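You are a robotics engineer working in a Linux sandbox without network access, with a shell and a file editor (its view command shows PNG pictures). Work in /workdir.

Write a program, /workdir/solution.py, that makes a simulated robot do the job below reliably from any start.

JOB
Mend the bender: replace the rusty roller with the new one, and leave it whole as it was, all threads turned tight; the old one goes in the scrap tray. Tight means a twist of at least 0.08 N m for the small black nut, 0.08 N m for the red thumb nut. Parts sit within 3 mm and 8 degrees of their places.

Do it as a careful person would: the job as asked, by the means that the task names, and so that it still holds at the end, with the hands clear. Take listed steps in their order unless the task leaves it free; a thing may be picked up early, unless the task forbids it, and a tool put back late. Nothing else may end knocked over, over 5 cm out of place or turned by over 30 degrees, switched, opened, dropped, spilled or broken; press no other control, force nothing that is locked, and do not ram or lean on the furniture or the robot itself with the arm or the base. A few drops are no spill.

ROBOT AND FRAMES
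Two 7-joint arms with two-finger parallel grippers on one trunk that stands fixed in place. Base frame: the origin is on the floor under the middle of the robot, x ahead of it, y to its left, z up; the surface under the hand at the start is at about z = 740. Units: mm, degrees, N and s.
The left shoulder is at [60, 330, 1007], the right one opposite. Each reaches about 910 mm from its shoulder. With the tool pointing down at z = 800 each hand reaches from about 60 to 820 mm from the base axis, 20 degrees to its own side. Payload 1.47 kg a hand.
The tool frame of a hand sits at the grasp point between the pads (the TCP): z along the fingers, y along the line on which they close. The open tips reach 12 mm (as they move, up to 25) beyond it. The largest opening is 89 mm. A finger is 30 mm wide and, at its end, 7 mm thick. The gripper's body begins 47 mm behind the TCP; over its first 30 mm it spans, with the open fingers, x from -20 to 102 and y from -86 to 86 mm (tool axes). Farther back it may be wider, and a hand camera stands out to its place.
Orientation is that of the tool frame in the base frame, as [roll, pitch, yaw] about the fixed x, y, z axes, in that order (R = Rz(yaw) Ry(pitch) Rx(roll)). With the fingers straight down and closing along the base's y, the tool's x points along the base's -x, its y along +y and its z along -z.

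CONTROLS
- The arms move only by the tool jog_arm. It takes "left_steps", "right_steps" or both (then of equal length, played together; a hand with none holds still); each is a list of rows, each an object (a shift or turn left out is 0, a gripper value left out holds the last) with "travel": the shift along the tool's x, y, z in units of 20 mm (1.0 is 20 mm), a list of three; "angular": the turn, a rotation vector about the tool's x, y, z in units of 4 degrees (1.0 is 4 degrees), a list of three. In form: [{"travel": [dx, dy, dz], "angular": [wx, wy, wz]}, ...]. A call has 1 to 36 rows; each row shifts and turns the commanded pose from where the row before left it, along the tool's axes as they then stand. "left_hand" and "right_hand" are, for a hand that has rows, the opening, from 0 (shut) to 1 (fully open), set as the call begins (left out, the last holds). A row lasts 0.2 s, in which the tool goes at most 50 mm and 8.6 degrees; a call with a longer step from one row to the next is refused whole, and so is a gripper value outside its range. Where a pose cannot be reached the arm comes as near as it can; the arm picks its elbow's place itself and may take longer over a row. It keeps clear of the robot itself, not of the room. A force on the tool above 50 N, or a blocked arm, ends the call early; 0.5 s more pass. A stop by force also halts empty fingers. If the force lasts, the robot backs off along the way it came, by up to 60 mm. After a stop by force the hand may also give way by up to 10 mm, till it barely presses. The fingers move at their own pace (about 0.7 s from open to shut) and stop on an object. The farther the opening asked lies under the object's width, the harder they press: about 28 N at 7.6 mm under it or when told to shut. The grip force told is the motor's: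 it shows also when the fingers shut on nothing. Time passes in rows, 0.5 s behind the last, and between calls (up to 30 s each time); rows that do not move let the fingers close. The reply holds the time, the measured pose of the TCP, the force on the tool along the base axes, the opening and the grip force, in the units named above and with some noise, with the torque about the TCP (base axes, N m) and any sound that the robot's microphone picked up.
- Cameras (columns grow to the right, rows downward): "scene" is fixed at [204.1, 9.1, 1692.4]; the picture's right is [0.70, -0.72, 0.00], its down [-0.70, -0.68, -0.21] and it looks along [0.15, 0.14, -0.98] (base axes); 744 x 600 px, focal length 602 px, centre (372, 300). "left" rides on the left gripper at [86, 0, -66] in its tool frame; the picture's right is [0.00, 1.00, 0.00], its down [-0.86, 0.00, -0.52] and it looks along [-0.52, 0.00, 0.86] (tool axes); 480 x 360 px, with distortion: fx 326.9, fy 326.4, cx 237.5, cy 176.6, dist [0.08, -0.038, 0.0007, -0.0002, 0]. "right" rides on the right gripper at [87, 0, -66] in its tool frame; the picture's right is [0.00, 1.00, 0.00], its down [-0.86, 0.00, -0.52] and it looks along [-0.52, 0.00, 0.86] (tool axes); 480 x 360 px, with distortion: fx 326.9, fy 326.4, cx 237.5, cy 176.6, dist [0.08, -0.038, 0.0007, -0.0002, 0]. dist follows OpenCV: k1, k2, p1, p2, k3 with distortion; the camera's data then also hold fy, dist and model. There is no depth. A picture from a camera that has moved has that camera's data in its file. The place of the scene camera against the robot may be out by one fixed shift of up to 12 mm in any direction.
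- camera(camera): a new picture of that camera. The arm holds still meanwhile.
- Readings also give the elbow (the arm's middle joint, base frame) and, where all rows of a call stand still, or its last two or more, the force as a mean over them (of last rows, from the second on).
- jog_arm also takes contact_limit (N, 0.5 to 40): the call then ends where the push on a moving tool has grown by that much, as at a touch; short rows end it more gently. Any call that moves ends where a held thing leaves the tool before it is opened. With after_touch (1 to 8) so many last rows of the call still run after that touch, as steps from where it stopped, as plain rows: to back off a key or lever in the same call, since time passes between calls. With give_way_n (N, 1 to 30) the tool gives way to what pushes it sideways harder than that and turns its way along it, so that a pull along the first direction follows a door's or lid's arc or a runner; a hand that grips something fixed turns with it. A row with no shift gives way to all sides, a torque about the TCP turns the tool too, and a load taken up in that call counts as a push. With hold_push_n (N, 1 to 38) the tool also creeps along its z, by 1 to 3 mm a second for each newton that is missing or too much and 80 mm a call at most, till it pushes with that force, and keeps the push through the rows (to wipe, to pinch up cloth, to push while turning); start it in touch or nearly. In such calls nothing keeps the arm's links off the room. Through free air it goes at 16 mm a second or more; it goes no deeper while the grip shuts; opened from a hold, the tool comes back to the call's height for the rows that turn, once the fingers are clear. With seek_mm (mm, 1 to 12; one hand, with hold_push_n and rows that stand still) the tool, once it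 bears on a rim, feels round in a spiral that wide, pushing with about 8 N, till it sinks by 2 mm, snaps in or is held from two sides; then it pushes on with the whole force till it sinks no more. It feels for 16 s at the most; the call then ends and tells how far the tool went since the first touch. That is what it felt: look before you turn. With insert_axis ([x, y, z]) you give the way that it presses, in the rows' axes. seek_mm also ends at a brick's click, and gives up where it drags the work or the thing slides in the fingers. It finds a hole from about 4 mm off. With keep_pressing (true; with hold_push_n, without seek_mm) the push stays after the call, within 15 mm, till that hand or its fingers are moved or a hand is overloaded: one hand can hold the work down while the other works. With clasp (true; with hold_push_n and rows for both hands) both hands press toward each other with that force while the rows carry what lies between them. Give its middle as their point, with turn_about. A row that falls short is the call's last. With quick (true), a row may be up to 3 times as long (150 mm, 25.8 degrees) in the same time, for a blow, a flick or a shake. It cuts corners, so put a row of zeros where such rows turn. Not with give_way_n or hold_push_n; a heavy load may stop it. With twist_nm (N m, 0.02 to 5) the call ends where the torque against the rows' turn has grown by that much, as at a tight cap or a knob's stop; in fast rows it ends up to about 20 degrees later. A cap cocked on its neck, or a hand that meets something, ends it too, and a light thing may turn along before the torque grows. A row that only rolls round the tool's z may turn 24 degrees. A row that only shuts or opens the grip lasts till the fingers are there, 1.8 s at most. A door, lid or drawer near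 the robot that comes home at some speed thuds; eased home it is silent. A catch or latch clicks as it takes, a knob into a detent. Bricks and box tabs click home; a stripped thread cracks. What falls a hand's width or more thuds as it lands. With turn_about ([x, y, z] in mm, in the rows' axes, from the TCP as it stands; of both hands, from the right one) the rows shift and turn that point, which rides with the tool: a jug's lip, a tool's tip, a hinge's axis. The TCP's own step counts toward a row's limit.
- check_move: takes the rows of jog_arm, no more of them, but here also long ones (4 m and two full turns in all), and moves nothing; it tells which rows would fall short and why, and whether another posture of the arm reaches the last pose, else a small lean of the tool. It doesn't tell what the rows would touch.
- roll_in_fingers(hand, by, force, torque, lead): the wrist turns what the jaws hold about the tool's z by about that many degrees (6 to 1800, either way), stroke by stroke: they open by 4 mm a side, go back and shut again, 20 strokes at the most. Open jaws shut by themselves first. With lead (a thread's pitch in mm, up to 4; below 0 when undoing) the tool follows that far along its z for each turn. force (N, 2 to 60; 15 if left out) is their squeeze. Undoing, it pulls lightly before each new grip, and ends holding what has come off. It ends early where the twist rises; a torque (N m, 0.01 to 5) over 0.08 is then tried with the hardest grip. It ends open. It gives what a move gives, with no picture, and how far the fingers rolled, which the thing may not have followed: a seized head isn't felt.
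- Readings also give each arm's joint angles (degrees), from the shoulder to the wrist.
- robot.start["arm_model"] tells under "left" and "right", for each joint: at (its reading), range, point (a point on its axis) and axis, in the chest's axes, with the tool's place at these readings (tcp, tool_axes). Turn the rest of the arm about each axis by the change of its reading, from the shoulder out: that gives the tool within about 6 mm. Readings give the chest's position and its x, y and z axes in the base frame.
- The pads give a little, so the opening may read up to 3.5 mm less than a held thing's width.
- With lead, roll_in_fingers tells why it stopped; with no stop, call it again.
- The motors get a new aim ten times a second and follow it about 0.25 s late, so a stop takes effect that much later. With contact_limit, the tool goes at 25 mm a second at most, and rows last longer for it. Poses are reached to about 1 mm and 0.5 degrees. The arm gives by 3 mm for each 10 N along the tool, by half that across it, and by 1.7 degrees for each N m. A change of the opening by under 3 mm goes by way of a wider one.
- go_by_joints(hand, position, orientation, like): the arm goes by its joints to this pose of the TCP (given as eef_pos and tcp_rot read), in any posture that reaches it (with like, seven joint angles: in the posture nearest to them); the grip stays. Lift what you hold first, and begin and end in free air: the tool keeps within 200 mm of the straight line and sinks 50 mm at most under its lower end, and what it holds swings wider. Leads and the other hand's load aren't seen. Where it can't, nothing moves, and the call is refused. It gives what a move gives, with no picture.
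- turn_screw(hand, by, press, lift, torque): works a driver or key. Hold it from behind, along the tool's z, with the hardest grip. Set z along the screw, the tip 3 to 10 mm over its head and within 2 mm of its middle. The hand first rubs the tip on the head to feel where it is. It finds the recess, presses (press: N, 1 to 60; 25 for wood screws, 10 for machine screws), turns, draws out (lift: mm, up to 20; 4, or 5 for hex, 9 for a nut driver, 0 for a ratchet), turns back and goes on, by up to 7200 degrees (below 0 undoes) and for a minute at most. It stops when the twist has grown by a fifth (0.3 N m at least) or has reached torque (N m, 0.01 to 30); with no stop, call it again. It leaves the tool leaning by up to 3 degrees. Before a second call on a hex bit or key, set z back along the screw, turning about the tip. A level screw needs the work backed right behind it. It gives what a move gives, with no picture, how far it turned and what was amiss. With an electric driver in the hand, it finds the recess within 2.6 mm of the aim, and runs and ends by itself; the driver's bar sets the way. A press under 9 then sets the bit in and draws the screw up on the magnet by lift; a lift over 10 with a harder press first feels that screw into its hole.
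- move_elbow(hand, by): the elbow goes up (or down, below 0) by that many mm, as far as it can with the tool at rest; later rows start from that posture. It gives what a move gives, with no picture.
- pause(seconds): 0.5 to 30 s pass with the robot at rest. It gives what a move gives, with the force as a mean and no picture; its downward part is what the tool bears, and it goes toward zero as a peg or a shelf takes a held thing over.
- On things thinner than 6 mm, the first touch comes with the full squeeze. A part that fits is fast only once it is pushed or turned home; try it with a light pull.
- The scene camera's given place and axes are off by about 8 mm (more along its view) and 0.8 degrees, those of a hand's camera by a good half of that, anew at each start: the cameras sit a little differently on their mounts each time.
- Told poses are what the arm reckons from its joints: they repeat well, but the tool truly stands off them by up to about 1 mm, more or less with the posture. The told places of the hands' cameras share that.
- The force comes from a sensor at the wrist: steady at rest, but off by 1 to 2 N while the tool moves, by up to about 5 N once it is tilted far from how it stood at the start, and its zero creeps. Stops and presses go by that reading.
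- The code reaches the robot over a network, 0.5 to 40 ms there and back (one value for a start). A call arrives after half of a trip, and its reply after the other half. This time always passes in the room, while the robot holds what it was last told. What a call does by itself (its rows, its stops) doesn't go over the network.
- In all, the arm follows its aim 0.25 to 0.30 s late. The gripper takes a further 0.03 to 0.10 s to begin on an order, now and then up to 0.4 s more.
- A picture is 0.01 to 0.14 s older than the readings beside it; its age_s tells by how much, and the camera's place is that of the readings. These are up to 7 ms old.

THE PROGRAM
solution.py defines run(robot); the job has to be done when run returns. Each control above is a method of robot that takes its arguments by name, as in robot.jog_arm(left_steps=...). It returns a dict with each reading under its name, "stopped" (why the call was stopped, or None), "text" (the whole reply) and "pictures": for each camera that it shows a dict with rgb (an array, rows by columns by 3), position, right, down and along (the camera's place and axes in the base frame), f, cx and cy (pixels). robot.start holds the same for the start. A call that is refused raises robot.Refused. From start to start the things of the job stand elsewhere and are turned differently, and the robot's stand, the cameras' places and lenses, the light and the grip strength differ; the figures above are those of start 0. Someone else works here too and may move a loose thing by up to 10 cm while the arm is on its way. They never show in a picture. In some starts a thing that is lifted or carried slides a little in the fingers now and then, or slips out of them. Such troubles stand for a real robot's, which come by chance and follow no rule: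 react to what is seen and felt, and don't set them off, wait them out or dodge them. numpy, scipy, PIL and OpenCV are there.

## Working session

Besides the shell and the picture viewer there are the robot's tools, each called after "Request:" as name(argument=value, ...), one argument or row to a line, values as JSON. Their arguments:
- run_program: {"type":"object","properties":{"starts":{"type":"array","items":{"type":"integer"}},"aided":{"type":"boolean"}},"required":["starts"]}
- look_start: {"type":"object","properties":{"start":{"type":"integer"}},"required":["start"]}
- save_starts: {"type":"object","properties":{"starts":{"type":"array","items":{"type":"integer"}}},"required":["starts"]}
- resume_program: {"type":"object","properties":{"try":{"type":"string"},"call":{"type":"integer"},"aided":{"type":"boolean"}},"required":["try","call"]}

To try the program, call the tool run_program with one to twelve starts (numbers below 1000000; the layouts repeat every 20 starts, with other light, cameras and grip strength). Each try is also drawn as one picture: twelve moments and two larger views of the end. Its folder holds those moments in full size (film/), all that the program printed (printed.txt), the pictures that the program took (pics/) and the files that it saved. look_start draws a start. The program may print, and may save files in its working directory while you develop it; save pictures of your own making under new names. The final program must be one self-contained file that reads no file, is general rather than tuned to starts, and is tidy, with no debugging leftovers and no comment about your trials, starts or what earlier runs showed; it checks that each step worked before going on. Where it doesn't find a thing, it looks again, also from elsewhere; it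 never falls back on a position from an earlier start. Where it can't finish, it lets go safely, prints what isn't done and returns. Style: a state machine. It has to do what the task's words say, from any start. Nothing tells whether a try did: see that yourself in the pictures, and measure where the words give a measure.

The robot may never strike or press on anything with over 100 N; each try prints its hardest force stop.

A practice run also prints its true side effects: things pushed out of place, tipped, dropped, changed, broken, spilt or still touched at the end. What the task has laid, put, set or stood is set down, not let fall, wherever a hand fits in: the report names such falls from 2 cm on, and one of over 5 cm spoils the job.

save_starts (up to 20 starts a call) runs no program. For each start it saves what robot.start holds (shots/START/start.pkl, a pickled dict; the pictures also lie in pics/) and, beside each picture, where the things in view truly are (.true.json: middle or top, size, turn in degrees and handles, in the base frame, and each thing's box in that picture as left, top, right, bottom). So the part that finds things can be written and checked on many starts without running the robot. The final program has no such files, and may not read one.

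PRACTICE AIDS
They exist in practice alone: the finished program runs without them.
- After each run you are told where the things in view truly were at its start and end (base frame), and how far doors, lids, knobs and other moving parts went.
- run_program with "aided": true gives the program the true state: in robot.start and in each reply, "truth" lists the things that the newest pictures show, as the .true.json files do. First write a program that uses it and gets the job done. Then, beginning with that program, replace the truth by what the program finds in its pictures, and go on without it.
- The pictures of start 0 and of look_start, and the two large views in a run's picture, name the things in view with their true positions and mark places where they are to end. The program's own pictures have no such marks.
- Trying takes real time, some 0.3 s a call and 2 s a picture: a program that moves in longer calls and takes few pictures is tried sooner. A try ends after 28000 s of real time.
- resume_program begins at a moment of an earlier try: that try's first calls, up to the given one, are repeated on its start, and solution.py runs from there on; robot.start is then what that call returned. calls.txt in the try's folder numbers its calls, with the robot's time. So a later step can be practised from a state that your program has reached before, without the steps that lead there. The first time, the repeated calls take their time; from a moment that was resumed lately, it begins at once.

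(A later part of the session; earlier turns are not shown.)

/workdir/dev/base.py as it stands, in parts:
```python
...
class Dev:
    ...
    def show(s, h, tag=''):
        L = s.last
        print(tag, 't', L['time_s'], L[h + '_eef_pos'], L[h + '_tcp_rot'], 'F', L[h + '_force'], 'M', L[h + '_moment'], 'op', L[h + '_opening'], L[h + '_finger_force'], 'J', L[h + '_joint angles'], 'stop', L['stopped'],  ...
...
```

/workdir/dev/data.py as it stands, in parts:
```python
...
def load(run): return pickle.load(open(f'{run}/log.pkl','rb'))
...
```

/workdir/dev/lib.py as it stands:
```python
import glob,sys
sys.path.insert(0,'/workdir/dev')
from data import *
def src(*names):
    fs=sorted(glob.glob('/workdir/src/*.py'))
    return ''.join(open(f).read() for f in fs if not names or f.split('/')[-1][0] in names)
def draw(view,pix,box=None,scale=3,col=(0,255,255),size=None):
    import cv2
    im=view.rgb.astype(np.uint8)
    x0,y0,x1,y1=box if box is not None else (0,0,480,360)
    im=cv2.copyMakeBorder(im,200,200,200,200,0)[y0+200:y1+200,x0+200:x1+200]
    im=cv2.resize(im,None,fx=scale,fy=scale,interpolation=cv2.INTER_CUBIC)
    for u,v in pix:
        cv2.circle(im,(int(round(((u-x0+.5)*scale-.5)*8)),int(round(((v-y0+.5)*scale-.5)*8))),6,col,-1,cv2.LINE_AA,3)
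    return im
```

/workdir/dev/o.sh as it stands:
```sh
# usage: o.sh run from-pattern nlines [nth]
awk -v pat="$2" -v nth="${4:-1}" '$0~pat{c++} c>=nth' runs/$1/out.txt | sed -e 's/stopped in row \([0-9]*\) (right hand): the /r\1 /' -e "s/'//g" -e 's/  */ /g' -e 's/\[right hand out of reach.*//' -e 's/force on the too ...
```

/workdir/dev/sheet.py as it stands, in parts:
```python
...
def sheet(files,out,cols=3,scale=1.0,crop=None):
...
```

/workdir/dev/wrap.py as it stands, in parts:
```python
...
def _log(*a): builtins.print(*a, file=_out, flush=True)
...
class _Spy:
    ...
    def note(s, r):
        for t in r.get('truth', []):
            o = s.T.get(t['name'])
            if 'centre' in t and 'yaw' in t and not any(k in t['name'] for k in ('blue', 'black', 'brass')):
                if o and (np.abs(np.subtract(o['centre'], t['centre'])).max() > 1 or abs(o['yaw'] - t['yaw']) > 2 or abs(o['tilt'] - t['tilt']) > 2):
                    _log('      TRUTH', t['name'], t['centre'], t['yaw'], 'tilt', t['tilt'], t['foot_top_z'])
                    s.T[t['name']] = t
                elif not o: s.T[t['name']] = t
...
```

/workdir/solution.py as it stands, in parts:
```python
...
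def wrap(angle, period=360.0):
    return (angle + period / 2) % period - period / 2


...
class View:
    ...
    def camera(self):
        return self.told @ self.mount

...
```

```bash
cd /workdir && cat > dev/inject.py <<'EOF'


# ======================= development fault injection (not part of the final program)
import random
_DROPS = 0.4
_plain = _Spy.__getattr__
def _injecting(s, name):
    call = _plain(s, name)
    if name != 'jog_arm': return call
    def jog(**kw):
        j = s.job
        if 'rng' not in s.__dict__:
            s.rng = random.Random(int(np.asarray(s.start['pictures']['scene']['rgb']).sum())); s.due = None; s.carried = None; s.drops = 0
        if j.held is None or j.held.place != 'hand':
            s.carried = None; return call(**kw)
        if s.carried is None:
            s.carried = 0.0; s.due = s.rng.uniform(25, 170) if s.rng.random() < _DROPS and s.drops < 4 else None
        rows = kw.get('right_steps', [])
        for i, row in enumerate(rows):
            s.carried += 20 * np.linalg.norm(row.get('travel', [0, 0, 0]))
            if s.due and s.carried > s.due and not {'give_way_n', 'hold_push_n'} & set(kw) and s.state in ('lift', 'put_aside', 'scrap', 'put_on') and ('contact_limit' not in kw or s.state == 'lift'):
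                s.due = None; s.drops += 1
                _log('!! INJECT', j.held.name, s.state)
                if i: call(**dict(kw, right_steps=rows[:i]))
                call(**dict(kw, right_steps=rows[i:i + 1], right_hand=(j.held.width + 3.5) / 88.8))
                r = dict(call(right_steps=[{}], right_hand=0.0)); r['stopped'] = 'the held thing left the tool'
                t = s.r.camera(camera='scene'); s.note(t)
                return r
        return call(**kw)
    return jog
_Spy.__getattr__ = _injecting
EOF
cat > dev/build.sh <<'EOF'
cd /workdir; cat src/*.py > solution.py; [ "$1" = final ] || cat dev/wrap.py >> solution.py; [ "$1" = inject ] && cat dev/inject.py >> solution.py; python3 -c "import solution" && rm -f out.txt; wc -l solution.py
EOF
sh dev/build.sh inject; cat dev/sub.py dev/rl.py
```

```text
1576 solution.py
def sub(f,a,b):
    f='/workdir/src/'+[x for x in __import__('os').listdir('/workdir/src') if x[0]==f][0]
    s=open(f).read(); assert s.count(a)==1,(f,a,s.count(a)); open(f,'w').write(s.replace(a,b))
from lib import *
exec(src('a','b','c','d','e','f'))
np.set_printoptions(precision=2,suppress=True,linewidth=200)
def hand_of(l): return pose_of(l['right_eef_pos'],Rotation.from_euler('xyz',l['right_tcp_rot'],degrees=True).as_matrix())
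def mk(e):
    t,c,r,l,b=e
    v=View(r['pictures'][c],hand_of(l),l['right_opening'],b['mount'],b['wood'] if b['wood'] is not None else (.31,-.38)); v.tag=t; v.truth={q['name']:q for q in r.get('truth',[])}
    B=Bench(); B.level=b['level']
    for th in B.things: th.place,th.pose=b[th.name]
    v.grasp=b['grasp']; v.held=b['held']
    return v,B
def P(p): return '%s yaw %.1f tilt %.1f' % (p[:3, 3], yaw_of(p), tilt_of(p))
```

Request:
run_program(
  starts=[0,4,6,9,12,13,18,19],
  aided=true,
)

```text
start 0: the program ran to its end; ended at 973 s after 705 calls; force stops 0; side effects: none; picture: runs/020_start0/film.png
truly, at the start (base frame, mm): new roller middle [392.0, -86.0, 758.0], turned -131.0 degrees; brass guide roller middle [426.0, 103.0, 767.0], turned -90.0 degrees; brass guide roller middle [426.0, 37.0, 767.0], turned -90.0 degrees; crank middle [403.0, 35.0, 805.0], turned -90.0 degrees; white spacer middle [403.0, 70.0, 802.0], turned -90.0 degrees; small black nut middle [426.0, 103.0, 779.0], turned -90.0 degrees; small black nut middle [426.0, 37.0, 779.0], turned -90.0 degrees; red thumb nut middle [403.0, 70.0, 813.0], turned -90.0 degrees; rusty roller middle [403.0, 70.0, 778.0], turned -90.0 degrees; scrap top [349.0, 266.0, 744.0], turned -125.0 degrees; scrap tray middle [349.0, 266.0, 754.0], turned -125.0 degrees; pick carton middle [403.0, -240.0, 749.0], turned -82.0 degrees; knob carton middle [483.0, -250.0, 752.0], turned -96.0 degrees; pickup carton middle [568.0, -240.0, 753.0], turned -86.0 degrees; wax tin middle [323.0, -250.0, 749.0], turned -90.0 degrees; bender leaflet middle [700.0, 191.0, 873.0], turned -84.0 degrees
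truly, at the end (base frame, mm): new roller middle [403.0, 70.0, 778.0], turned -90.0 degrees; brass guide roller middle [426.0, 103.0, 767.0], turned -90.0 degrees; brass guide roller middle [426.0, 37.0, 767.0], turned -90.0 degrees; crank middle [403.0, 35.0, 805.0], turned -90.0 degrees; white spacer middle [403.0, 70.0, 802.0], turned -22.0 degrees; small black nut middle [426.0, 103.0, 779.0], turned -90.0 degrees; small black nut middle [426.0, 37.0, 779.0], turned -90.0 degrees; red thumb nut middle [481.0, 64.0, 754.0], turned 4.0 degrees; rusty roller middle [349.0, 275.0, 762.0], turned -91.0 degrees; scrap top [349.0, 267.0, 744.0], turned -125.0 degrees; wax tin middle [323.0, -251.0, 749.0], turned -90.0 degrees; pick carton middle [403.0, -240.0, 749.0], turned -82.0 degrees; knob carton middle [483.0, -250.0, 752.0], turned -96.0 degrees; blue card box right front ear middle [325.0, -431.0, 741.0], turned to -0.0 degrees (shut 90.0, open 0.0); blue card box inner wall middle [453.0, -371.0, 741.0], turned to 0.0 degrees (shut 90.0, open 0.0); blue card box wall top middle [453.0, -400.0, 741.0], turned to 0.0 degrees (shut 90.0, open 0.0)
truly, parts that move: blue card box inner wall turns from 90 (shut) to 0 (open) degrees: 0 at the start, 0 to 0 on the way, 0 at the end; blue card box wall top turns from 90 (shut) to 0 (open) degrees: 0 at the start, 0 to 0 on the way, 0 at the end; blue card box right front ear turns from 90 (shut) to 0 (open) degrees: -0 at the start, -0 to -0 on the way, -0 at the end; blue card box front wall turns from 90 (shut) to 0 (open) degrees: -0 at the start, -0 to -0 on the way, -0 at the end
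put_aside: the held thing left the tool
search: the arm fell short
tighten_guides: the arm fell short
put_on: the held thing left the tool
take: the fingers did not close on the white spacer
search: the red thumb nut is not to be seen
take: stopped in row 8 (right hand): the force on the tool changed by as much as was asked
Not done: the red thumb nut is not on the post; the thumb nut is not tight

start 4: the program ran to its end; ended at 515 s after 275 calls; force stops 0; side effects: none; picture: runs/020_start4/film.png
truly, at the start (base frame, mm): new roller middle [409.0, -29.0, 758.0], turned 178.0 degrees; brass guide roller middle [426.0, 153.0, 767.0], turned -90.0 degrees; brass guide roller middle [426.0, 87.0, 767.0], turned -90.0 degrees; crank middle [403.0, 85.0, 805.0], turned -90.0 degrees; white spacer middle [403.0, 120.0, 802.0], turned -90.0 degrees; small black nut middle [426.0, 153.0, 779.0], turned -90.0 degrees; small black nut middle [426.0, 87.0, 779.0], turned -90.0 degrees; red thumb nut middle [403.0, 120.0, 813.0], turned -90.0 degrees; rusty roller middle [403.0, 120.0, 778.0], turned -90.0 degrees; scrap top [458.0, 304.0, 744.0], turned -108.0 degrees; scrap tray middle [458.0, 304.0, 754.0], turned -108.0 degrees; bender leaflet middle [709.0, 162.0, 873.0], turned -76.0 degrees; pick carton middle [403.0, -190.0, 749.0], turned -82.0 degrees; wax tin middle [323.0, -200.0, 749.0], turned -90.0 degrees; knob carton middle [483.0, -200.0, 752.0], turned -96.0 degrees; pickup carton middle [568.0, -190.0, 753.0], turned -86.0 degrees
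truly, at the end (base frame, mm): new roller middle [409.0, -29.0, 758.0], turned 178.0 degrees; brass guide roller middle [426.0, 153.0, 767.0], turned -90.0 degrees; brass guide roller middle [426.0, 87.0, 767.0], turned -90.0 degrees; crank middle [517.0, 12.0, 760.0], turned -45.0 degrees; white spacer middle [487.0, 124.0, 745.0], turned 121.0 degrees; small black nut middle [426.0, 153.0, 779.0], turned -90.0 degrees; small black nut middle [426.0, 87.0, 779.0], turned -90.0 degrees; red thumb nut middle [520.0, 82.0, 746.0], turned -89.0 degrees; rusty roller middle [409.0, 183.0, 785.0], turned -122.0 degrees; scrap top [458.0, 304.0, 744.0], turned -108.0 degrees; scrap tray middle [458.0, 304.0, 754.0], turned -108.0 degrees; bender leaflet middle [709.0, 162.0, 873.0], turned -76.0 degrees; pick carton middle [403.0, -190.0, 749.0], turned -82.0 degrees; knob carton middle [483.0, -200.0, 752.0], turned -96.0 degrees; pickup carton middle [568.0, -190.0, 753.0], turned -86.0 degrees
truly, parts that move: blue card box inner wall turns from 90 (shut) to 0 (open) degrees: 0 at the start, 0 to 0 on the way, 0 at the end; blue card box wall top turns from 90 (shut) to 0 (open) degrees: 0 at the start, 0 to 0 on the way, 0 at the end
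put_aside: the held thing left the tool
scrap: the held thing left the tool
search: the rusty roller is not to be seen
Not done: the new roller is not on the post; the crank is not on the post; the white spacer is not on the post

start 6: the program ran to its end; ended at 743 s after 338 calls; force stops 0; side effects: none; picture: runs/020_start6/film.png
truly, at the start (base frame, mm): new roller middle [335.0, -51.0, 758.0], turned -62.0 degrees; brass guide roller middle [376.0, 153.0, 767.0], turned -90.0 degrees; brass guide roller middle [376.0, 87.0, 767.0], turned -90.0 degrees; crank middle [353.0, 86.0, 805.0], turned -90.0 degrees; white spacer middle [353.0, 120.0, 802.0], turned -90.0 degrees; small black nut middle [376.0, 153.0, 779.0], turned -90.0 degrees; small black nut middle [376.0, 87.0, 779.0], turned -90.0 degrees; red thumb nut middle [353.0, 120.0, 813.0], turned -90.0 degrees; rusty roller middle [353.0, 120.0, 778.0], turned -90.0 degrees; scrap top [376.0, 305.0, 744.0], turned -109.0 degrees; scrap tray middle [376.0, 305.0, 754.0], turned -109.0 degrees; pick carton middle [353.0, -190.0, 749.0], turned -82.0 degrees; knob carton middle [433.0, -200.0, 752.0], turned -96.0 degrees; pickup carton middle [518.0, -190.0, 753.0], turned -86.0 degrees; wax tin middle [273.0, -200.0, 749.0], turned -90.0 degrees; bender leaflet middle [660.0, 194.0, 873.0], turned -92.0 degrees
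truly, at the end (base frame, mm): new roller middle [353.0, 120.0, 778.0], turned -90.0 degrees; brass guide roller middle [376.0, 153.0, 767.0], turned -90.0 degrees; brass guide roller middle [376.0, 87.0, 767.0], turned -90.0 degrees; crank middle [353.0, 86.0, 805.0], turned -90.0 degrees; white spacer middle [353.0, 120.0, 802.0], turned -3.0 degrees; small black nut middle [376.0, 153.0, 779.0], turned -90.0 degrees; small black nut middle [376.0, 87.0, 779.0], turned -90.0 degrees; red thumb nut middle [353.0, 120.0, 813.0], turned -89.0 degrees; rusty roller middle [376.0, 305.0, 762.0], turned -117.0 degrees; scrap top [376.0, 305.0, 744.0], turned -109.0 degrees; pick carton middle [353.0, -190.0, 749.0], turned -82.0 degrees; wax tin middle [273.0, -200.0, 749.0], turned -90.0 degrees; knob carton middle [433.0, -200.0, 752.0], turned -96.0 degrees; scrap tray middle [376.0, 305.0, 754.0], turned -109.0 degrees; pickup carton middle [518.0, -190.0, 753.0], turned -86.0 degrees
truly, parts that move: blue card box inner wall turns from 90 (shut) to 0 (open) degrees: 0 at the start, 0 to 0 on the way, 0 at the end; blue card box wall top turns from 90 (shut) to 0 (open) degrees: 0 at the start, 0 to 0 on the way, 0 at the end
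put_on: the held thing left the tool
The bender is mended and the rusty roller is in the scrap tray.

start 9: the program ran to its end; ended at 923 s after 470 calls; force stops 0; side effects: none; picture: runs/020_start9/film.png
truly, at the start (base frame, mm): new roller middle [333.0, -187.0, 758.0], turned 58.0 degrees; brass guide roller middle [376.0, 53.0, 767.0], turned -90.0 degrees; brass guide roller middle [376.0, -13.0, 767.0], turned -90.0 degrees; crank middle [353.0, -14.0, 805.0], turned -90.0 degrees; white spacer middle [353.0, 20.0, 802.0], turned -90.0 degrees; small black nut middle [376.0, 53.0, 779.0], turned -90.0 degrees; small black nut middle [376.0, -13.0, 779.0], turned -90.0 degrees; red thumb nut middle [353.0, 20.0, 813.0], turned -90.0 degrees; rusty roller middle [353.0, 20.0, 778.0], turned -90.0 degrees; scrap top [307.0, 208.0, 744.0], turned -121.0 degrees; bender leaflet middle [621.0, 116.0, 873.0], turned -91.0 degrees; scrap tray middle [307.0, 208.0, 754.0], turned -121.0 degrees; pick carton middle [353.0, -290.0, 749.0], turned -82.0 degrees; knob carton middle [433.0, -300.0, 752.0], turned -96.0 degrees; wax tin middle [273.0, -300.0, 749.0], turned -90.0 degrees; pickup carton middle [518.0, -290.0, 753.0], turned -86.0 degrees
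truly, at the end (base frame, mm): new roller middle [353.0, 20.0, 778.0], turned 90.0 degrees; brass guide roller middle [376.0, 53.0, 767.0], turned -90.0 degrees; brass guide roller middle [376.0, -13.0, 767.0], turned -90.0 degrees; crank middle [353.0, -15.0, 805.0], turned -90.0 degrees; small black nut middle [376.0, 53.0, 779.0], turned -90.0 degrees; small black nut middle [376.0, -13.0, 779.0], turned -90.0 degrees; red thumb nut middle [353.0, 20.0, 813.0], turned -43.0 degrees; rusty roller middle [307.0, 208.0, 762.0], turned -115.0 degrees; scrap top [307.0, 208.0, 744.0], turned -121.0 degrees; pick carton middle [353.0, -290.0, 749.0], turned -82.0 degrees; wax tin middle [273.0, -300.0, 749.0], turned -90.0 degrees; knob carton middle [433.0, -300.0, 752.0], turned -96.0 degrees; scrap tray middle [307.0, 208.0, 754.0], turned -121.0 degrees; pickup carton middle [518.0, -290.0, 753.0], turned -86.0 degrees; bender leaflet middle [621.0, 116.0, 873.0], turned -91.0 degrees
truly, parts that move: blue card box inner wall turns from 90 (shut) to 0 (open) degrees: 0 at the start, 0 to 0 on the way, 0 at the end; blue card box wall top turns from 90 (shut) to 0 (open) degrees: 0 at the start, 0 to 0 on the way, 0 at the end; blue card box left front ear turns from 90 (shut) to 0 (open) degrees: -0 at the start, -0 to -0 on the way, -0 at the end; blue card box front wall turns from 90 (shut) to 0 (open) degrees: -0 at the start, -0 to -0 on the way, -0 at the end; blue card box right front ear turns from 90 (shut) to 0 (open) degrees: -0 at the start, -0 to -0 on the way, -0 at the end; blue card box left side turns from 90 (shut) to 0 (open) degrees: -0 at the start, -0 to -0 on the way, -0 at the end
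put_aside: the held thing left the tool
lift: the held thing left the tool
put_on: the held thing left the tool
take: stopped in row 10 (right hand): the force on the tool changed by as much as was asked
The bender is mended and the rusty roller is in the scrap tray.

start 12: the program ran to its end; ended at 414 s after 185 calls; force stops 0; side effects: none; picture: runs/020_start12/film.png
truly, at the start (base frame, mm): new roller middle [293.0, -115.0, 758.0], turned -124.0 degrees; brass guide roller middle [376.0, 53.0, 767.0], turned -90.0 degrees; brass guide roller middle [376.0, -13.0, 767.0], turned -90.0 degrees; crank middle [353.0, -15.0, 805.0], turned -90.0 degrees; small black nut middle [376.0, 53.0, 779.0], turned -90.0 degrees; small black nut middle [376.0, -13.0, 779.0], turned -90.0 degrees; red thumb nut middle [353.0, 20.0, 813.0], turned -90.0 degrees; rusty roller middle [353.0, 20.0, 778.0], turned -90.0 degrees; scrap top [386.0, 224.0, 744.0], turned -114.0 degrees; knob carton middle [433.0, -300.0, 752.0], turned -96.0 degrees; pickup carton middle [518.0, -290.0, 753.0], turned -86.0 degrees; scrap tray middle [386.0, 224.0, 754.0], turned -114.0 degrees; pick carton middle [353.0, -290.0, 749.0], turned -82.0 degrees; bender leaflet middle [658.0, 130.0, 873.0], turned -92.0 degrees; wax tin middle [273.0, -300.0, 749.0], turned -90.0 degrees; blue card box inner wall middle [403.0, -421.0, 741.0], turned to 0.0 degrees (shut 90.0, open 0.0)
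truly, at the end (base frame, mm): new roller middle [293.0, -115.0, 758.0], turned -124.0 degrees; brass guide roller middle [376.0, 53.0, 767.0], turned -90.0 degrees; brass guide roller middle [376.0, -13.0, 767.0], turned -90.0 degrees; crank middle [353.0, -15.0, 805.0], turned -90.0 degrees; white spacer middle [353.0, 20.0, 802.0], turned -54.0 degrees; small black nut middle [376.0, 53.0, 779.0], turned -90.0 degrees; small black nut middle [376.0, -13.0, 779.0], turned -90.0 degrees; red thumb nut middle [432.0, -22.0, 754.0], turned -144.0 degrees; rusty roller middle [353.0, 20.0, 778.0], turned -90.0 degrees; scrap top [386.0, 224.0, 744.0], turned -114.0 degrees; scrap tray middle [386.0, 224.0, 754.0], turned -114.0 degrees; bender leaflet middle [658.0, 130.0, 873.0], turned -92.0 degrees; pick carton middle [353.0, -290.0, 749.0], turned -82.0 degrees; knob carton middle [433.0, -300.0, 752.0], turned -96.0 degrees; pickup carton middle [518.0, -290.0, 753.0], turned -86.0 degrees
truly, parts that move: blue card box inner wall turns from 90 (shut) to 0 (open) degrees: 0 at the start, 0 to 0 on the way, 0 at the end; blue card box wall top turns from 90 (shut) to 0 (open) degrees: 0 at the start, 0 to 0 on the way, 0 at the end; blue card box right front ear turns from 90 (shut) to 0 (open) degrees: -0 at the start, -0 to -0 on the way, -0 at the end
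put_aside: the held thing left the tool
search: the red thumb nut is not to be seen
Not done: the new roller is not on the post; the red thumb nut is not on the post; the rusty roller is not in

start 13: the program ran to its end; ended at 808 s after 534 calls; force stops 0; side effects: none; picture: runs/020_start13/film.png
truly, at the start (base frame, mm): new roller middle [298.0, 164.0, 758.0], turned 148.0 degrees; brass guide roller middle [426.0, 103.0, 767.0], turned -90.0 degrees; brass guide roller middle [426.0, 37.0, 767.0], turned -90.0 degrees; crank middle [403.0, 36.0, 805.0], turned -90.0 degrees; white spacer middle [403.0, 70.0, 802.0], turned -90.0 degrees; small black nut middle [426.0, 103.0, 779.0], turned -90.0 degrees; small black nut middle [426.0, 37.0, 779.0], turned -90.0 degrees; red thumb nut middle [403.0, 70.0, 813.0], turned -90.0 degrees; rusty roller middle [403.0, 70.0, 778.0], turned -90.0 degrees; scrap top [436.0, 294.0, 744.0], turned -118.0 degrees; knob carton middle [483.0, -250.0, 752.0], turned -96.0 degrees; pick carton middle [403.0, -240.0, 749.0], turned -82.0 degrees; pickup carton middle [568.0, -240.0, 753.0], turned -86.0 degrees; wax tin middle [323.0, -250.0, 749.0], turned -90.0 degrees; scrap tray middle [436.0, 294.0, 754.0], turned -118.0 degrees; bender leaflet middle [727.0, 140.0, 873.0], turned -81.0 degrees
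truly, at the end (base frame, mm): new roller middle [298.0, 164.0, 758.0], turned 148.0 degrees; brass guide roller middle [426.0, 103.0, 767.0], turned -90.0 degrees; brass guide roller middle [426.0, 37.0, 767.0], turned -90.0 degrees; crank middle [402.0, 31.0, 802.0], turned -90.0 degrees; white spacer middle [474.0, 51.0, 745.0], turned 66.0 degrees; small black nut middle [426.0, 103.0, 779.0], turned -90.0 degrees; small black nut middle [426.0, 37.0, 779.0], turned -90.0 degrees; red thumb nut middle [521.0, 67.0, 746.0], turned -88.0 degrees; rusty roller middle [403.0, 70.0, 778.0], turned -91.0 degrees; scrap top [436.0, 294.0, 744.0], turned -118.0 degrees; scrap tray middle [436.0, 294.0, 754.0], turned -118.0 degrees
truly, parts that move: blue card box inner wall turns from 90 (shut) to 0 (open) degrees: 0 at the start, 0 to 0 on the way, 0 at the end; blue card box wall top turns from 90 (shut) to 0 (open) degrees: 0 at the start, 0 to 0 on the way, 0 at the end; blue card box front wall turns from 90 (shut) to 0 (open) degrees: -0 at the start, -0 to -0 on the way, -0 at the end; blue card box left front ear turns from 90 (shut) to 0 (open) degrees: -0 at the start, -0 to -0 on the way, -0 at the end; blue card box left side turns from 90 (shut) to 0 (open) degrees: -0 at the start, -0 to -0 on the way, -0 at the end
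put_aside: the held thing left the tool
lift: the held thing left the tool
search: no clear pose of the hand is in reach
search: the crank is not to be seen
take: the fingers did not close on the rusty roller
Not done: the new roller is not on the post; the crank is not on the post; the white spacer is not on the post

start 18: the program ran to its end; ended at 466 s after 390 calls; force stops 0; side effects: none; picture: runs/020_start18/film.png
truly, at the start (base frame, mm): new roller middle [501.0, -9.0, 758.0], turned -2.0 degrees; brass guide roller middle [376.0, 53.0, 767.0], turned -90.0 degrees; brass guide roller middle [376.0, -13.0, 767.0], turned -90.0 degrees; crank middle [353.0, -15.0, 805.0], turned -90.0 degrees; white spacer middle [353.0, 20.0, 802.0], turned -90.0 degrees; small black nut middle [376.0, 53.0, 779.0], turned -90.0 degrees; small black nut middle [376.0, -13.0, 779.0], turned -90.0 degrees; red thumb nut middle [353.0, 20.0, 813.0], turned -90.0 degrees; rusty roller middle [353.0, 20.0, 778.0], turned -90.0 degrees; scrap top [397.0, 221.0, 744.0], turned -87.0 degrees; scrap tray middle [397.0, 221.0, 754.0], turned -87.0 degrees; knob carton middle [433.0, -300.0, 752.0], turned -96.0 degrees; pickup carton middle [518.0, -290.0, 753.0], turned -86.0 degrees; bender leaflet middle [640.0, 91.0, 873.0], turned -89.0 degrees
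truly, at the end (base frame, mm): new roller middle [353.0, 20.0, 778.0], turned 0.0 degrees; brass guide roller middle [376.0, 53.0, 767.0], turned -90.0 degrees; brass guide roller middle [376.0, -13.0, 767.0], turned -90.0 degrees; crank middle [353.0, -16.0, 805.0], turned -90.0 degrees; white spacer middle [461.0, 105.0, 745.0], turned 23.0 degrees; small black nut middle [376.0, 53.0, 779.0], turned -90.0 degrees; small black nut middle [376.0, -13.0, 779.0], turned -90.0 degrees; red thumb nut middle [472.0, 68.0, 746.0], turned -90.0 degrees; rusty roller middle [399.0, 221.0, 762.0], turned -122.0 degrees; scrap top [397.0, 221.0, 744.0], turned -87.0 degrees; scrap tray middle [397.0, 221.0, 754.0], turned -87.0 degrees; bender leaflet middle [640.0, 91.0, 873.0], turned -89.0 degrees; pick carton middle [353.0, -290.0, 749.0], turned -82.0 degrees; knob carton middle [433.0, -300.0, 752.0], turned -96.0 degrees; wax tin middle [273.0, -300.0, 749.0], turned -90.0 degrees; pickup carton middle [518.0, -290.0, 753.0], turned -86.0 degrees
put_on: the held thing left the tool
take: no clear pose of the hand is in reach
Not done: the white spacer is not on the post; the red thumb nut is not on the post; the thumb nut is not tigh

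start 19: the program ran to its end; ended at 642 s after 349 calls; force stops 0; side effects: none; picture: runs/020_start19/film.png
truly, at the start (base frame, mm): new roller middle [434.0, -142.0, 758.0], turned -20.0 degrees; brass guide roller middle [376.0, 53.0, 767.0], turned -90.0 degrees; brass guide roller middle [376.0, -13.0, 767.0], turned -90.0 degrees; crank middle [353.0, -14.0, 805.0], turned -90.0 degrees; white spacer middle [353.0, 20.0, 802.0], turned -90.0 degrees; small black nut middle [376.0, 53.0, 779.0], turned -90.0 degrees; small black nut middle [376.0, -13.0, 779.0], turned -90.0 degrees; red thumb nut middle [353.0, 20.0, 813.0], turned -90.0 degrees; rusty roller middle [353.0, 20.0, 778.0], turned -90.0 degrees; scrap top [307.0, 205.0, 744.0], turned -108.0 degrees; knob carton middle [433.0, -300.0, 752.0], turned -96.0 degrees; pick carton middle [353.0, -290.0, 749.0], turned -82.0 degrees; pickup carton middle [518.0, -290.0, 753.0], turned -86.0 degrees; bender leaflet middle [638.0, 96.0, 873.0], turned -100.0 degrees; scrap tray middle [307.0, 205.0, 754.0], turned -108.0 degrees; blue card box inner wall middle [403.0, -421.0, 741.0], turned to 0.0 degrees (shut 90.0, open 0.0)
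truly, at the end (base frame, mm): new roller middle [353.0, 20.0, 778.0], turned 0.0 degrees; brass guide roller middle [376.0, 53.0, 767.0], turned -90.0 degrees; brass guide roller middle [376.0, -13.0, 767.0], turned -90.0 degrees; crank middle [354.0, -15.0, 805.0], turned -90.0 degrees; white spacer middle [440.0, 10.0, 745.0], turned -68.0 degrees; small black nut middle [376.0, 53.0, 779.0], turned -90.0 degrees; small black nut middle [376.0, -13.0, 779.0], turned -90.0 degrees; red thumb nut middle [461.0, 44.0, 746.0], turned -45.0 degrees; rusty roller middle [306.0, 205.0, 762.0], turned -114.0 degrees; scrap top [307.0, 205.0, 744.0], turned -108.0 degrees; bender leaflet middle [638.0, 96.0, 873.0], turned -100.0 degrees; scrap tray middle [307.0, 205.0, 754.0], turned -108.0 degrees; pickup carton middle [518.0, -290.0, 753.0], turned -86.0 degrees; knob carton middle [433.0, -300.0, 752.0], turned -96.0 degrees; pick carton middle [353.0, -290.0, 749.0], turned -82.0 degrees; wax tin middle [273.0, -300.0, 749.0], turned -90.0 degrees
truly, parts that move: blue card box inner wall turns from 90 (shut) to 0 (open) degrees: 0 at the start, 0 to 0 on the way, 0 at the end; blue card box wall top turns from 90 (shut) to 0 (open) degrees: 0 at the start, 0 to 0 on the way, 0 at the end; blue card box front wall turns from 90 (shut) to 0 (open) degrees: -0 at the start, -0 to -0 on the way, -0 at the end
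put_on: the held thing left the tool
take: stopped in row 10 (right hand): the force on the tool changed by as much as was asked
Not done: the white spacer is not on the post; the red thumb nut is not on the post; the thumb nut is not tigh
```

```bash
cd /workdir && for s in 0 4 6 9 12 13 18 19; do echo "== $s"; grep -a -A7 "INJECT" runs/020_start$s/out.txt | grep -a "INJECT\|TRUTH\|jog_ 1 " | sed -e 's/  */ /g' -e 's/F \[.*op/op/' | cut -c1-110 | awk '/INJECT/{n=0} /jog_ 1 /{n++; if(n>1) next} {print}'; done
```

```text
== 0
!! INJECT red thumb nut put_aside
 TRUTH red thumb nut [462.0, 69.0, 829.0] -15.0 tilt 1 [823.0, 836.0]
 #60 jog_ 1 t260 [466.8 68.2 849.5 -22.9 -0.1 -0. ] op 31.1 J7 -99.1 {'right_hand': 0.35} 
 TRUTH red thumb nut [488.0, 68.0, 754.0] -91.0 tilt 90 [738.0, 770.0]
!! INJECT white spacer put_aside
 #129 jog_ 1 t338 [422.7 68.8 856.4 -90. 0. 0.2] op 24.8 J7 -13.6 {'right_hand': 0.28} 
 TRUTH white spacer [403.0, 70.0, 802.0] 38.0 tilt 4 [796.0, 808.0]
!! INJECT white spacer put_aside
 #147 jog_ 1 t358 [422.5 68.9 856.5 -90. 0.2 -0. ] op 24.8 J7 -14.2 {'right_hand': 0.28} 
 TRUTH white spacer [403.0, 70.0, 802.0] 37.0 tilt 4 [796.0, 808.0]
!! INJECT new roller put_on
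 TRUTH new roller [391.0, -87.0, 820.0] -131.0 tilt 0 [802.0, 838.0]
 #261 jog_ 1 t479 [ 390.7 -86.7 870.3 -131.3 -0.2 0. ] op 17.8 J7 29.6 {'right_hand': 0.2} 
 TRUTH new roller [392.0, -87.0, 758.0] -131.0 tilt 0 [740.0, 776.0]
== 4
!! INJECT red thumb nut put_aside
 TRUTH red thumb nut [520.0, 81.0, 791.0] -90.0 tilt 1 [784.0, 798.0]
 #62 jog_ 1 t264 [520.3 80. 796.5 -90.1 0.2 -0.1] op 31.2 J7 -38.3 {'right_hand': 0.35} 
 TRUTH red thumb nut [520.0, 82.0, 746.0] -89.0 tilt 0 [740.0, 753.0]
!! INJECT white spacer put_aside
 TRUTH white spacer [501.0, 119.0, 826.0] 26.0 tilt 4 [820.0, 832.0]
 #85 jog_ 1 t291 [520.5 117.1 844.8 -90. 0. -0.1] op 24.3 J7 -40.9 {'right_hand': 0.28} 
 TRUTH white spacer [487.0, 124.0, 745.0] 121.0 tilt 180 [740.0, 750.0]
!! INJECT rusty roller scrap
 #131 jog_ 1 t339 [407.6 137.3 883. -92.3 0.2 1.3] op 17.7 J7 -33.0 {'right_hand': 0.2} 
 TRUTH rusty roller [403.0, 120.0, 778.0] -86.0 tilt 0 [760.0, 796.0]
!! INJECT rusty roller scrap
 TRUTH rusty roller [418.0, 177.0, 847.0] -97.0 tilt 4 [827.0, 866.0]
 #155 jog_ 1 t364 [ 423.1 190.2 880.7 -100.6 0.1 4.8] op 17.7 J7 -24.7 {'right_hand': 0.2} 
 TRUTH rusty roller [409.0, 183.0, 785.0] -122.0 tilt 26 [757.0, 812.0]
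== 6
!! INJECT new roller put_on
 TRUTH new roller [339.0, -13.0, 839.0] -68.0 tilt 0 [820.0, 857.0]
 #149 jog_ 1 t382 [341.8 5.5 875.7 -71. -0.3 0.2] op 17.6 J7 -58.6 {'right_hand': 0.2} 
 TRUTH new roller [338.0, -13.0, 758.0] -62.0 tilt 0 [740.0, 776.0]
!! INJECT new roller put_on
 #171 jog_ 1 t408 [341.6 5.5 871.9 -66.3 0.1 0. ] op 17.6 J7 -63.4 {'right_hand': 0.2} 
 TRUTH new roller [339.0, -12.0, 758.0] -73.0 tilt 0 [740.0, 776.0]
!! INJECT white spacer put_on
 TRUTH white spacer [421.0, 98.0, 829.0] 60.0 tilt 0 [825.0, 834.0]
 #233 jog_ 1 t493 [404.3 103.2 854. -90.3 -0.2 -0.1] op 24.8 J7 -34.4 {'right_hand': 0.28} 
 TRUTH white spacer [451.0, 97.0, 745.0] 114.0 tilt 180 [740.0, 750.0]
!! INJECT white spacer put_on
 TRUTH white spacer [408.0, 107.0, 829.0] 142.0 tilt 180 [824.0, 834.0]
 #256 jog_ 1 t517 [ 396.6 109.7 852.8 -116.6 -0.3 -0. ] op 24.8 J7 -4.7 {'right_hand': 0.28} 
 TRUTH white spacer [449.0, 81.0, 745.0] -84.0 tilt 180 [740.0, 750.0]
== 9
!! INJECT white spacer put_aside
 TRUTH white spacer [442.0, -9.0, 826.0] 27.0 tilt 4 [820.0, 831.0]
 #79 jog_ 1 t290 [459.5 -15.5 845.2 -90.3 -0.1 -0.2] op 24.4 J7 -44.5 {'right_hand': 0.28} 
 TRUTH white spacer [442.0, 1.0, 745.0] 38.0 tilt 0 [740.0, 750.0]
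!! INJECT crank put_aside
 TRUTH crank [363.0, -68.0, 841.0] -90.0 tilt 4 [817.0, 865.0]
 #102 jog_ 1 t315 [365.5 -69.9 845.8 -90. -0.1 -0.6] op 29.6 J7 -50.5 {'right_hand': 0.33} 
 TRUTH crank [369.0, -105.0, 771.0] -91.0 tilt 14 [740.0, 803.0]
!! INJECT rusty roller lift
 TRUTH rusty roller [353.0, 20.0, 826.0] -91.0 tilt 0 [808.0, 844.0]
 #126 jog_ 1 t344 [353.3 18.9 864.5 -90.7 -0.1 -0. ] op 17.6 J7 -35.5 {'contact_limit': 15, 'right_hand': 0.2}
 TRUTH rusty roller [353.0, 20.0, 778.0] -94.0 tilt 0 [760.0, 796.0]
!! INJECT crank put_on
 #258 jog_ 1 t525 [372.9 -94.1 845.8 -89.8 0. -0. ] op 29.6 J7 -54.7 {'right_hand': 0.33} 
 TRUTH crank [379.0, -107.0, 771.0] -86.0 tilt 13 [740.0, 802.0]
== 12
!! INJECT red thumb nut put_aside
 TRUTH red thumb nut [437.0, 20.0, 829.0] -150.0 tilt 1 [822.0, 835.0]
 #60 jog_ 1 t271 [ 441.7 20. 848.9 -141.9 0.4 -0.1] op 31.2 J7 19.8 {'right_hand': 0.35} 
 TRUTH red thumb nut [432.0, -22.0, 754.0] -144.0 tilt 90 [737.0, 772.0]
== 13
!! INJECT red thumb nut put_aside
 TRUTH red thumb nut [521.0, 68.0, 791.0] -90.0 tilt 1 [785.0, 798.0]
 #62 jog_ 1 t254 [520.7 67.9 796.9 -89.7 0.2 -0. ] op 31.2 J7 -38.5 {'right_hand': 0.35} 
 TRUTH red thumb nut [521.0, 67.0, 746.0] -88.0 tilt 0 [740.0, 753.0]
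!! INJECT white spacer put_aside
 TRUTH white spacer [470.0, 49.0, 825.0] 56.0 tilt 3 [819.0, 830.0]
 #85 jog_ 1 t281 [486.7 42.9 843.1 -90. -0.2 -0.8] op 24.4 J7 -41.8 {'right_hand': 0.28} 
 TRUTH white spacer [474.0, 51.0, 745.0] 66.0 tilt 0 [740.0, 750.0]
!! INJECT crank lift
 TRUTH crank [403.0, 35.0, 847.0] -90.0 tilt 4 [823.0, 871.0]
 #107 jog_ 1 t305 [403. 49.7 857.6 -89.8 0.3 -0.2] op 29.6 J7 -33.3 {'contact_limit': 15, 'right_hand': 0.33} 
 TRUTH crank [401.0, 31.0, 802.0] -90.0 tilt 22 [765.0, 840.0]
== 18
!! INJECT new roller put_on
 TRUTH new roller [427.0, 6.0, 843.0] -1.0 tilt 0 [825.0, 861.0]
 #148 jog_ 1 t360 [408.3 8.8 879.7 -90.4 0.1 0.1] op 17.5 J7 -40.1 {'right_hand': 0.2} 
 TRUTH new roller [516.0, 6.0, 758.0] 0.0 tilt 0 [740.0, 776.0]
== 19
!! INJECT new roller put_on
 TRUTH new roller [418.0, -109.0, 839.0] -15.0 tilt 0 [821.0, 857.0]
 #148 jog_ 1 t360 [ 409.7 -93.5 874.9 -103.6 0.1 0.1] op 17.6 J7 -43.1 {'right_hand': 0.2} 
 TRUTH new roller [413.0, -139.0, 758.0] -14.0 tilt 0 [740.0, 776.0]
!! INJECT white spacer put_on
 #207 jog_ 1 t435 [443.2 9.5 847.5 -89.9 -0. -0.2] op 21.1 J7 -42.8 
 TRUTH white spacer [443.0, 9.0, 827.0] -58.0 tilt 0 [822.0, 832.0]
 TRUTH white spacer [440.0, 10.0, 745.0] -68.0 tilt 0 [740.0, 750.0]
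```

```bash
cd /workdir && grep -a -n "STATE\|!!" runs/020_start18/out.txt | sed -n 28,52p | cut -c1-120; sh dev/o.sh 020_start18 'STATE take white' 16 2
```

```text
230:STATE lift new roller cpu 18
233:STATE put_on new roller cpu 18
247:STATE leave_on_post new roller cpu 19
254:STATE take crank cpu 19
263:STATE lift crank cpu 19
266:STATE put_on crank cpu 19
278:STATE leave_on_post crank cpu 19
286:STATE take white spacer cpu 20
295:!! take: no clear pose of the hand is in reach
296:STATE recover white spacer cpu 20
299:STATE take white spacer cpu 20
308:!! take: no clear pose of the hand is in reach
309:STATE recover white spacer cpu 20
312:STATE take white spacer cpu 20
321:!! take: no clear pose of the hand is in reach
322:STATE recover white spacer cpu 20
325:STATE take white spacer cpu 20
334:!! take: no clear pose of the hand is in reach
335:STATE recover white spacer cpu 20
338:STATE take white spacer cpu 20
347:!! take: no clear pose of the hand is in reach
348:STATE recover white spacer cpu 20
351:STATE take white spacer cpu 20
360:!! take: no clear pose of the hand is in reach
361:STATE recover white spacer cpu 20
STATE take white spacer cpu 20
 #200 check w 2: the arm is stretched; short by 33.0 mm and 0.0 degrees; another posture of the arm reaches the last pose)
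 #201 check w 2: the arm is stretched; short by 33.0 mm and 5.0 degrees; another posture of the arm reaches the last pose)
 #202 check d (1 is at the shoulder); short by 42.0 mm and 34.0 degrees; another posture of the arm reaches the last pose)
 #203 check 2: the arm is stretched; short by 33.0 mm and 10.0 degrees; another posture of the arm reaches the last pose)
 #204 check 3: the arm is stretched; short by 33.0 mm and 20.0 degrees; another posture of the arm reaches the last pose)
 #205 check w 2: the arm is stretched; short by 33.0 mm and 5.0 degrees; another posture of the arm reaches the last pose)
 #206 check 3: the arm is stretched; short by 32.0 mm and 15.0 degrees; another posture of the arm reaches the last pose)
 #207 check d (1 is at the shoulder); short by 47.0 mm and 23.0 degrees; another posture of the arm reaches the last pose)
!! take: no clear pose of the hand is in reach
STATE recover white spacer cpu 20
 #208 jog_ 3 t432 [352.5 -1.4 859.1 -89.8 0. 0.1] F [-0.2, 0.4, -0.2] Mz -0.02 op 40.3 J7 128.7 {contact_limit: 10} 
STATE take white spacer cpu 20
 #210 check w 2: the arm is stretched; short by 33.0 mm and 0.0 degrees; another posture of the arm reaches the last pose)
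 #211 check w 2: the arm is stretched; short by 34.0 mm and 5.0 degrees; another posture of the arm reaches the last pose)
 #212 check d (1 is at the shoulder); short by 42.0 mm and 34.0 degrees; another posture of the arm reaches the last pose)
```

```bash
cd /workdir && sh dev/o.sh 020_start19 'INJECT white' 60 1
```

```text
!! INJECT white spacer put_on
 #207 jog_ 1 t435 [443.2 9.5 847.5 -89.9 -0. -0.2] F [0.1, -0.3, -0.1] Mz 0.01 op 21.1 J7 -42.8 
 TRUTH white spacer [443.0, 9.0, 827.0] -58.0 tilt 0 [822.0, 832.0]
 #208 jog_ 1 t436 [424.7 12. 849.9 -89.9 -0. -0.2] F [0.0, -0.4, 0.2] Mz 0.02 op 24.6 J7 -41.7 {right_hand: 0.28} 
 TRUTH white spacer [440.0, 10.0, 745.0] -68.0 tilt 0 [740.0, 750.0]
 #209 jog_ 1 t437 [424.7 12. 849.9 -89.9 -0. -0.2] F [0.0, -0.3, 0.2] Mz 0.01 op 0.0 J7 -41.7 {right_hand: 0.0} 
!! put_on: the held thing left the tool
STATE recover white spacer cpu 19
 #210 jog_ 1 t438 [424.7 12. 849.9 -89.9 -0. -0.2] F [0.0, -0.3, 0.1] Mz 0.01 op 35.9 J7 -41.7 {right_hand: 0.4} 
 #211 jog_ 3 t440 [424.8 12.2 859.8 -89.9 -0. -0.2] F [-0.2, -0.3, 0.2] Mz 0.01 op 35.9 J7 -42.0 {contact_limit: 10} 
STATE search white spacer cpu 19
 #213 jog_ 3 t442 [424.7 12.4 890.2 -90. -0.1 -0.1] F [0.1, -0.2, -0.1] Mz 0.01 op 88.9 J7 -43.0 {right_hand: 1.0} 
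 #215 jog_ 15 t445 [ 384.3 12.5 940. -179.8 0. 31.1] F [0.1, 1.7, 0.1] Mz -0.13 op 88.9 J7 78.3 
 #216 pic 41
 #218 jog_ 8 t448 [ 422.2 -3.4 839.9 -137.7 0. 20. ] F [-0.6, 0.5, 0.4] Mz -0.03 op 88.9 J7 8.5 
 #219 pic 42
 settle white spacer [438.56 10.6 740.1 ] yaw 0.0 tilt 0.0 q 0.88
STATE take white spacer cpu 19
 #222 jog_ 9 t451 [438.9 10.5 810.6 -90. 0. -0. ] F [-0.1, -0.2, -0.1] Mz 0.02 op 35.9 J7 -34.4 {right_hand: 0.4} 
 #223 pic 43
 settle white spacer [439.07 11.05 740.1 ] yaw 0.0 tilt 0.0 q 0.94
 #224 jog_ 1 t452 [439.1 10.5 806.2 -90.1 0. -0. ] F [0.0, -0.1, -0.1] Mz 0.01 op 35.9 J7 -34.0 
 #225 jog_ 10 t454 [439.7 11.2 776.8 -90.1 0.1 -0. ] F [-0.4, 0.0, 0.3] Mz 0.01 op 35.9 J7 -32.1 {contact_limit: 5} r10 TOUCH
!! take: r10 TOUCH
STATE recover white spacer cpu 19
 #226 jog_ 21 t459 [438.9 10.8 860.8 -90.1 -0.1 0. ] F [0.0, -0.2, 0.0] Mz 0.01 op 35.9 J7 -37.9 {contact_limit: 10} 
STATE take white spacer cpu 19
 #229 jog_ 4 t462 [439.2 11.2 811.3 -89.6 -0.1 0.1] F [0.0, -0.2, 0.1] Mz 0.01 op 35.9 J7 -34.9 {right_hand: 0.4} 
 #230 pic 44
 settle white spacer [439.18 11.01 740.1 ] yaw 0.0 tilt 0.0 q 0.86
 #231 jog_ 1 t462 [439.4 11.2 805.7 -89.6 -0.1 0. ] F [-0.1, -0.3, 0.1] Mz 0.02 op 35.9 J7 -34.5 
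 #232 jog_ 10 t465 [440.1 11.2 776.8 -89.6 -0.1 0.1] F [-0.2, -0.2, 0.5] Mz 0.02 op 35.9 J7 -32.6 {contact_limit: 5} r10 TOUCH
!! take: r10 TOUCH
STATE recover white spacer cpu 19
 #233 jog_ 21 t470 [439.2 10.6 860.8 -89.6 -0.2 0.1] F [0.1, -0.1, 0.1] Mz 0.01 op 35.9 J7 -38.5 {contact_limit: 10} 
STATE take white spacer cpu 19
 #236 jog_ 4 t472 [438.8 10.9 810.9 -89.6 -0.1 0.1] F [0.1, -0.1, 0.0] Mz 0.01 op 35.9 J7 -35.1 {right_hand: 0.4} 
 #237 pic 45
 settle white spacer [439.08 11.09 740.1 ] yaw 0.0 tilt 0.0 q 0.89
 #238 jog_ 1 t473 [439.1 10.8 805.8 -89.6 -0.2 0. ] F [0.3, -0.2, 0.4] Mz 0.02 op 35.9 J7 -34.7 
 #239 jog_ 10 t475 [439.2 11.7 776.9 -89.6 -0.1 0.1] F [-0.2, -0.6, 0.6] Mz 0.03 op 35.9 J7 -32.7 {contact_limit: 5} r10 TOUCH
!! take: r10 TOUCH
STATE recover white spacer cpu 19
 #240 jog_ 21 t480 [438.9 11.5 860.8 -89.6 -0.2 0.1] F [0.1, -0.3, 0.0] Mz 0.01 op 35.9 J7 -38.5 {contact_limit: 10} 
STATE take white spacer cpu 19
 #243 jog_ 4 t482 [438.6 10.8 811.2 -90.1 0. -0.1] F [0.1, -0.2, 0.1] Mz 0.02 op 35.9 J7 -34.8 {right_hand: 0.4} 
 #244 pic 46
 settle white spacer [439.16 11.05 740.1 ] yaw 0.0 tilt 0.0 q 0.92
 #245 jog_ 1 t483 [438.7 11.1 806.1 -90.1 0. -0.1] F [0.2, -0.4, 0.0] Mz 0.02 op 35.9 J7 -34.4 
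 #246 jog_ 10 t486 [439.3 11.6 776.7 -90.1 0.1 -0. ] F [0.3, -0.4, 0.3] Mz 0.02 op 35.9 J7 -32.5 {contact_limit: 5} r10 TOUCH
!! take: r10 TOUCH
STATE recover white spacer cpu 19
 #247 jog_ 21 t490 [439.2 10.6 861. -90.1 0. -0. ] F [0.1, -0.2, 0.0] Mz 0.01 op 35.9 J7 -38.3 {contact_limit: 10} 
STATE take white spacer cpu 19
 #250 jog_ 4 t493 [438.8 11.7 810.4 -90.1 0. -0.1] F [0.1, -0.2, 0.0] Mz 0.01 op 35.9 J7 -34.8 {right_hand: 0.4} 
 #251 pic 47
 settle white spacer [439.04 10.82 740.1 ] yaw 0.0 tilt 0.0 q 0.95
 #252 jog_ 1 t494 [438.5 11. 805.4 -90.1 0. -0.1] F [0.2, -0.2, -0.1] Mz 0.02 op 35.9 J7 -34.5 
 #253 jog_ 10 t496 [439.5 11.6 776.4 -90.1 0.1 -0.1] F [0.0, -0.4, 0.2] Mz 0.02 op 35.9 J7 -32.7 {contact_limit: 5} r10 TOUCH
!! take: r10 TOUCH
```

```bash
cd /workdir && grep -a "TRUTH red\|TRUTH white" runs/020_start19/out.txt | cut -c1-100 | tail -12; grep -a -n "jog_" runs/020_start18/out.txt | sed -e 's/  */ /g' -e 's/F \[.*op/op/' | awk '{print}' | sed -n '/#148 /,/#172 /p' | cut -c1-100; cat > dev/show.py <<'EOF'
# show.py run idx... : pictures with believed things drawn
from rl import *
import sys
L=load('runs/'+sys.argv[1]); ims=[]
for i in map(int,sys.argv[2:]):
    e=L[i]; im=np.ascontiguousarray(np.asarray(e[2]['pictures'][e[1]]['rgb'],np.uint8))
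    ims.append(cv2.resize(im,(720,540)))
while len(ims)%2: ims.append(ims[0]*0)
cv2.imwrite('v/sheet.png',np.vstack([np.hstack(ims[k:k+2]) for k in range(0,len(ims),2)])[...,::-1])
EOF
python3 dev/show.py 020_start19 43 44
```

```text
      TRUTH red thumb nut [461.0, 44.0, 823.0] -45.0 tilt 1 [817.0, 830.0]
      TRUTH red thumb nut [461.0, 44.0, 776.0] -45.0 tilt 1 [769.0, 782.0]
      TRUTH red thumb nut [461.0, 44.0, 747.0] -45.0 tilt 1 [740.0, 753.0]
      TRUTH white spacer [353.0, 20.0, 836.0] -54.0 tilt 3 [831.0, 842.0]
      TRUTH white spacer [461.0, 8.0, 823.0] -54.0 tilt 3 [817.0, 828.0]
      TRUTH white spacer [460.0, 8.0, 775.0] -55.0 tilt 3 [769.0, 781.0]
      TRUTH white spacer [461.0, 8.0, 745.0] -55.0 tilt 3 [740.0, 751.0]
      TRUTH white spacer [461.0, 8.0, 745.0] -55.0 tilt 0 [740.0, 750.0]
      TRUTH white spacer [460.0, 8.0, 757.0] -56.0 tilt 0 [752.0, 762.0]
      TRUTH white spacer [460.0, 8.0, 823.0] -56.0 tilt 0 [818.0, 828.0]
      TRUTH white spacer [443.0, 9.0, 827.0] -58.0 tilt 0 [822.0, 832.0]
      TRUTH white spacer [440.0, 10.0, 745.0] -68.0 tilt 0 [740.0, 750.0]
201: #148 jog_ 1 t360 [408.3 8.8 879.7 -90.4 0.1 0.1] op 17.5 J7 -40.1 {'right_hand': 0.2} 
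203: #149 jog_ 1 t361 [408.3 8.8 879.7 -90.4 0.1 0.1] op 0.0 J7 -40.1 {'right_hand': 0.0} 
206: #150 jog_ 1 t362 [408.3 8.8 879.7 -90.4 0.1 0.1] op 28.1 J7 -40.1 {'right_hand': 0.32} 
207: #151 jog_ 1 t363 [408.3 8.8 879.7 -90.4 0.1 0.1] op 28.1 J7 -40.1 {'contact_limit': 10} 
210: #153 jog_ 3 t365 [407.9 9.2 890.7 -90.5 0.1 0.1] op 88.8 J7 -40.7 {'right_hand': 1.0} 
211: #155 jog_ 15 t368 [ 369.3 8.2 939.3 -180.1 0. 31. ] op 88.8 J7 66.3 
213: #158 jog_ 7 t373 [ 478.6 -21.4 833.7 -143.8 0.2 34.9] op 88.8 J7 36.6 
218: #162 jog_ 17 t379 [478.4 -21.8 832.6 -25.7 0.1 -0.2] op 88.8 J7 36.8 
219: #163 jog_ 4 t380 [514.2 5.3 822.4 -26. 0.2 -0.1] op 27.6 J7 45.3 {'right_hand': 0.32} 
222: #166 jog_ 11 t383 [515.3 5.5 822.3 -91.1 -0.1 0. ] op 27.6 J7 107.6 {'right_hand': 0.32} 
225: #168 jog_ 1 t384 [515.8 6.3 818.7 -90.5 -0.1 -0. ] op 27.6 J7 107.4 
226: #169 jog_ 7 t386 [515.9 6.2 792.6 -90.5 -0.1 -0. ] op 27.6 J7 106.0 {'contact_limit': 5} 
227: #170 jog_ 1 t387 [515.9 6.3 792.8 -90.5 -0.1 -0. ] op 13.9 J7 106.0 {'right_hand': 0.0} 
231: #172 jog_ 3 t388 [516.9 5.6 804.3 -90.5 -0.1 -0. ] op 13.9 J7 106.5 {'contact_limit': 15} 
```

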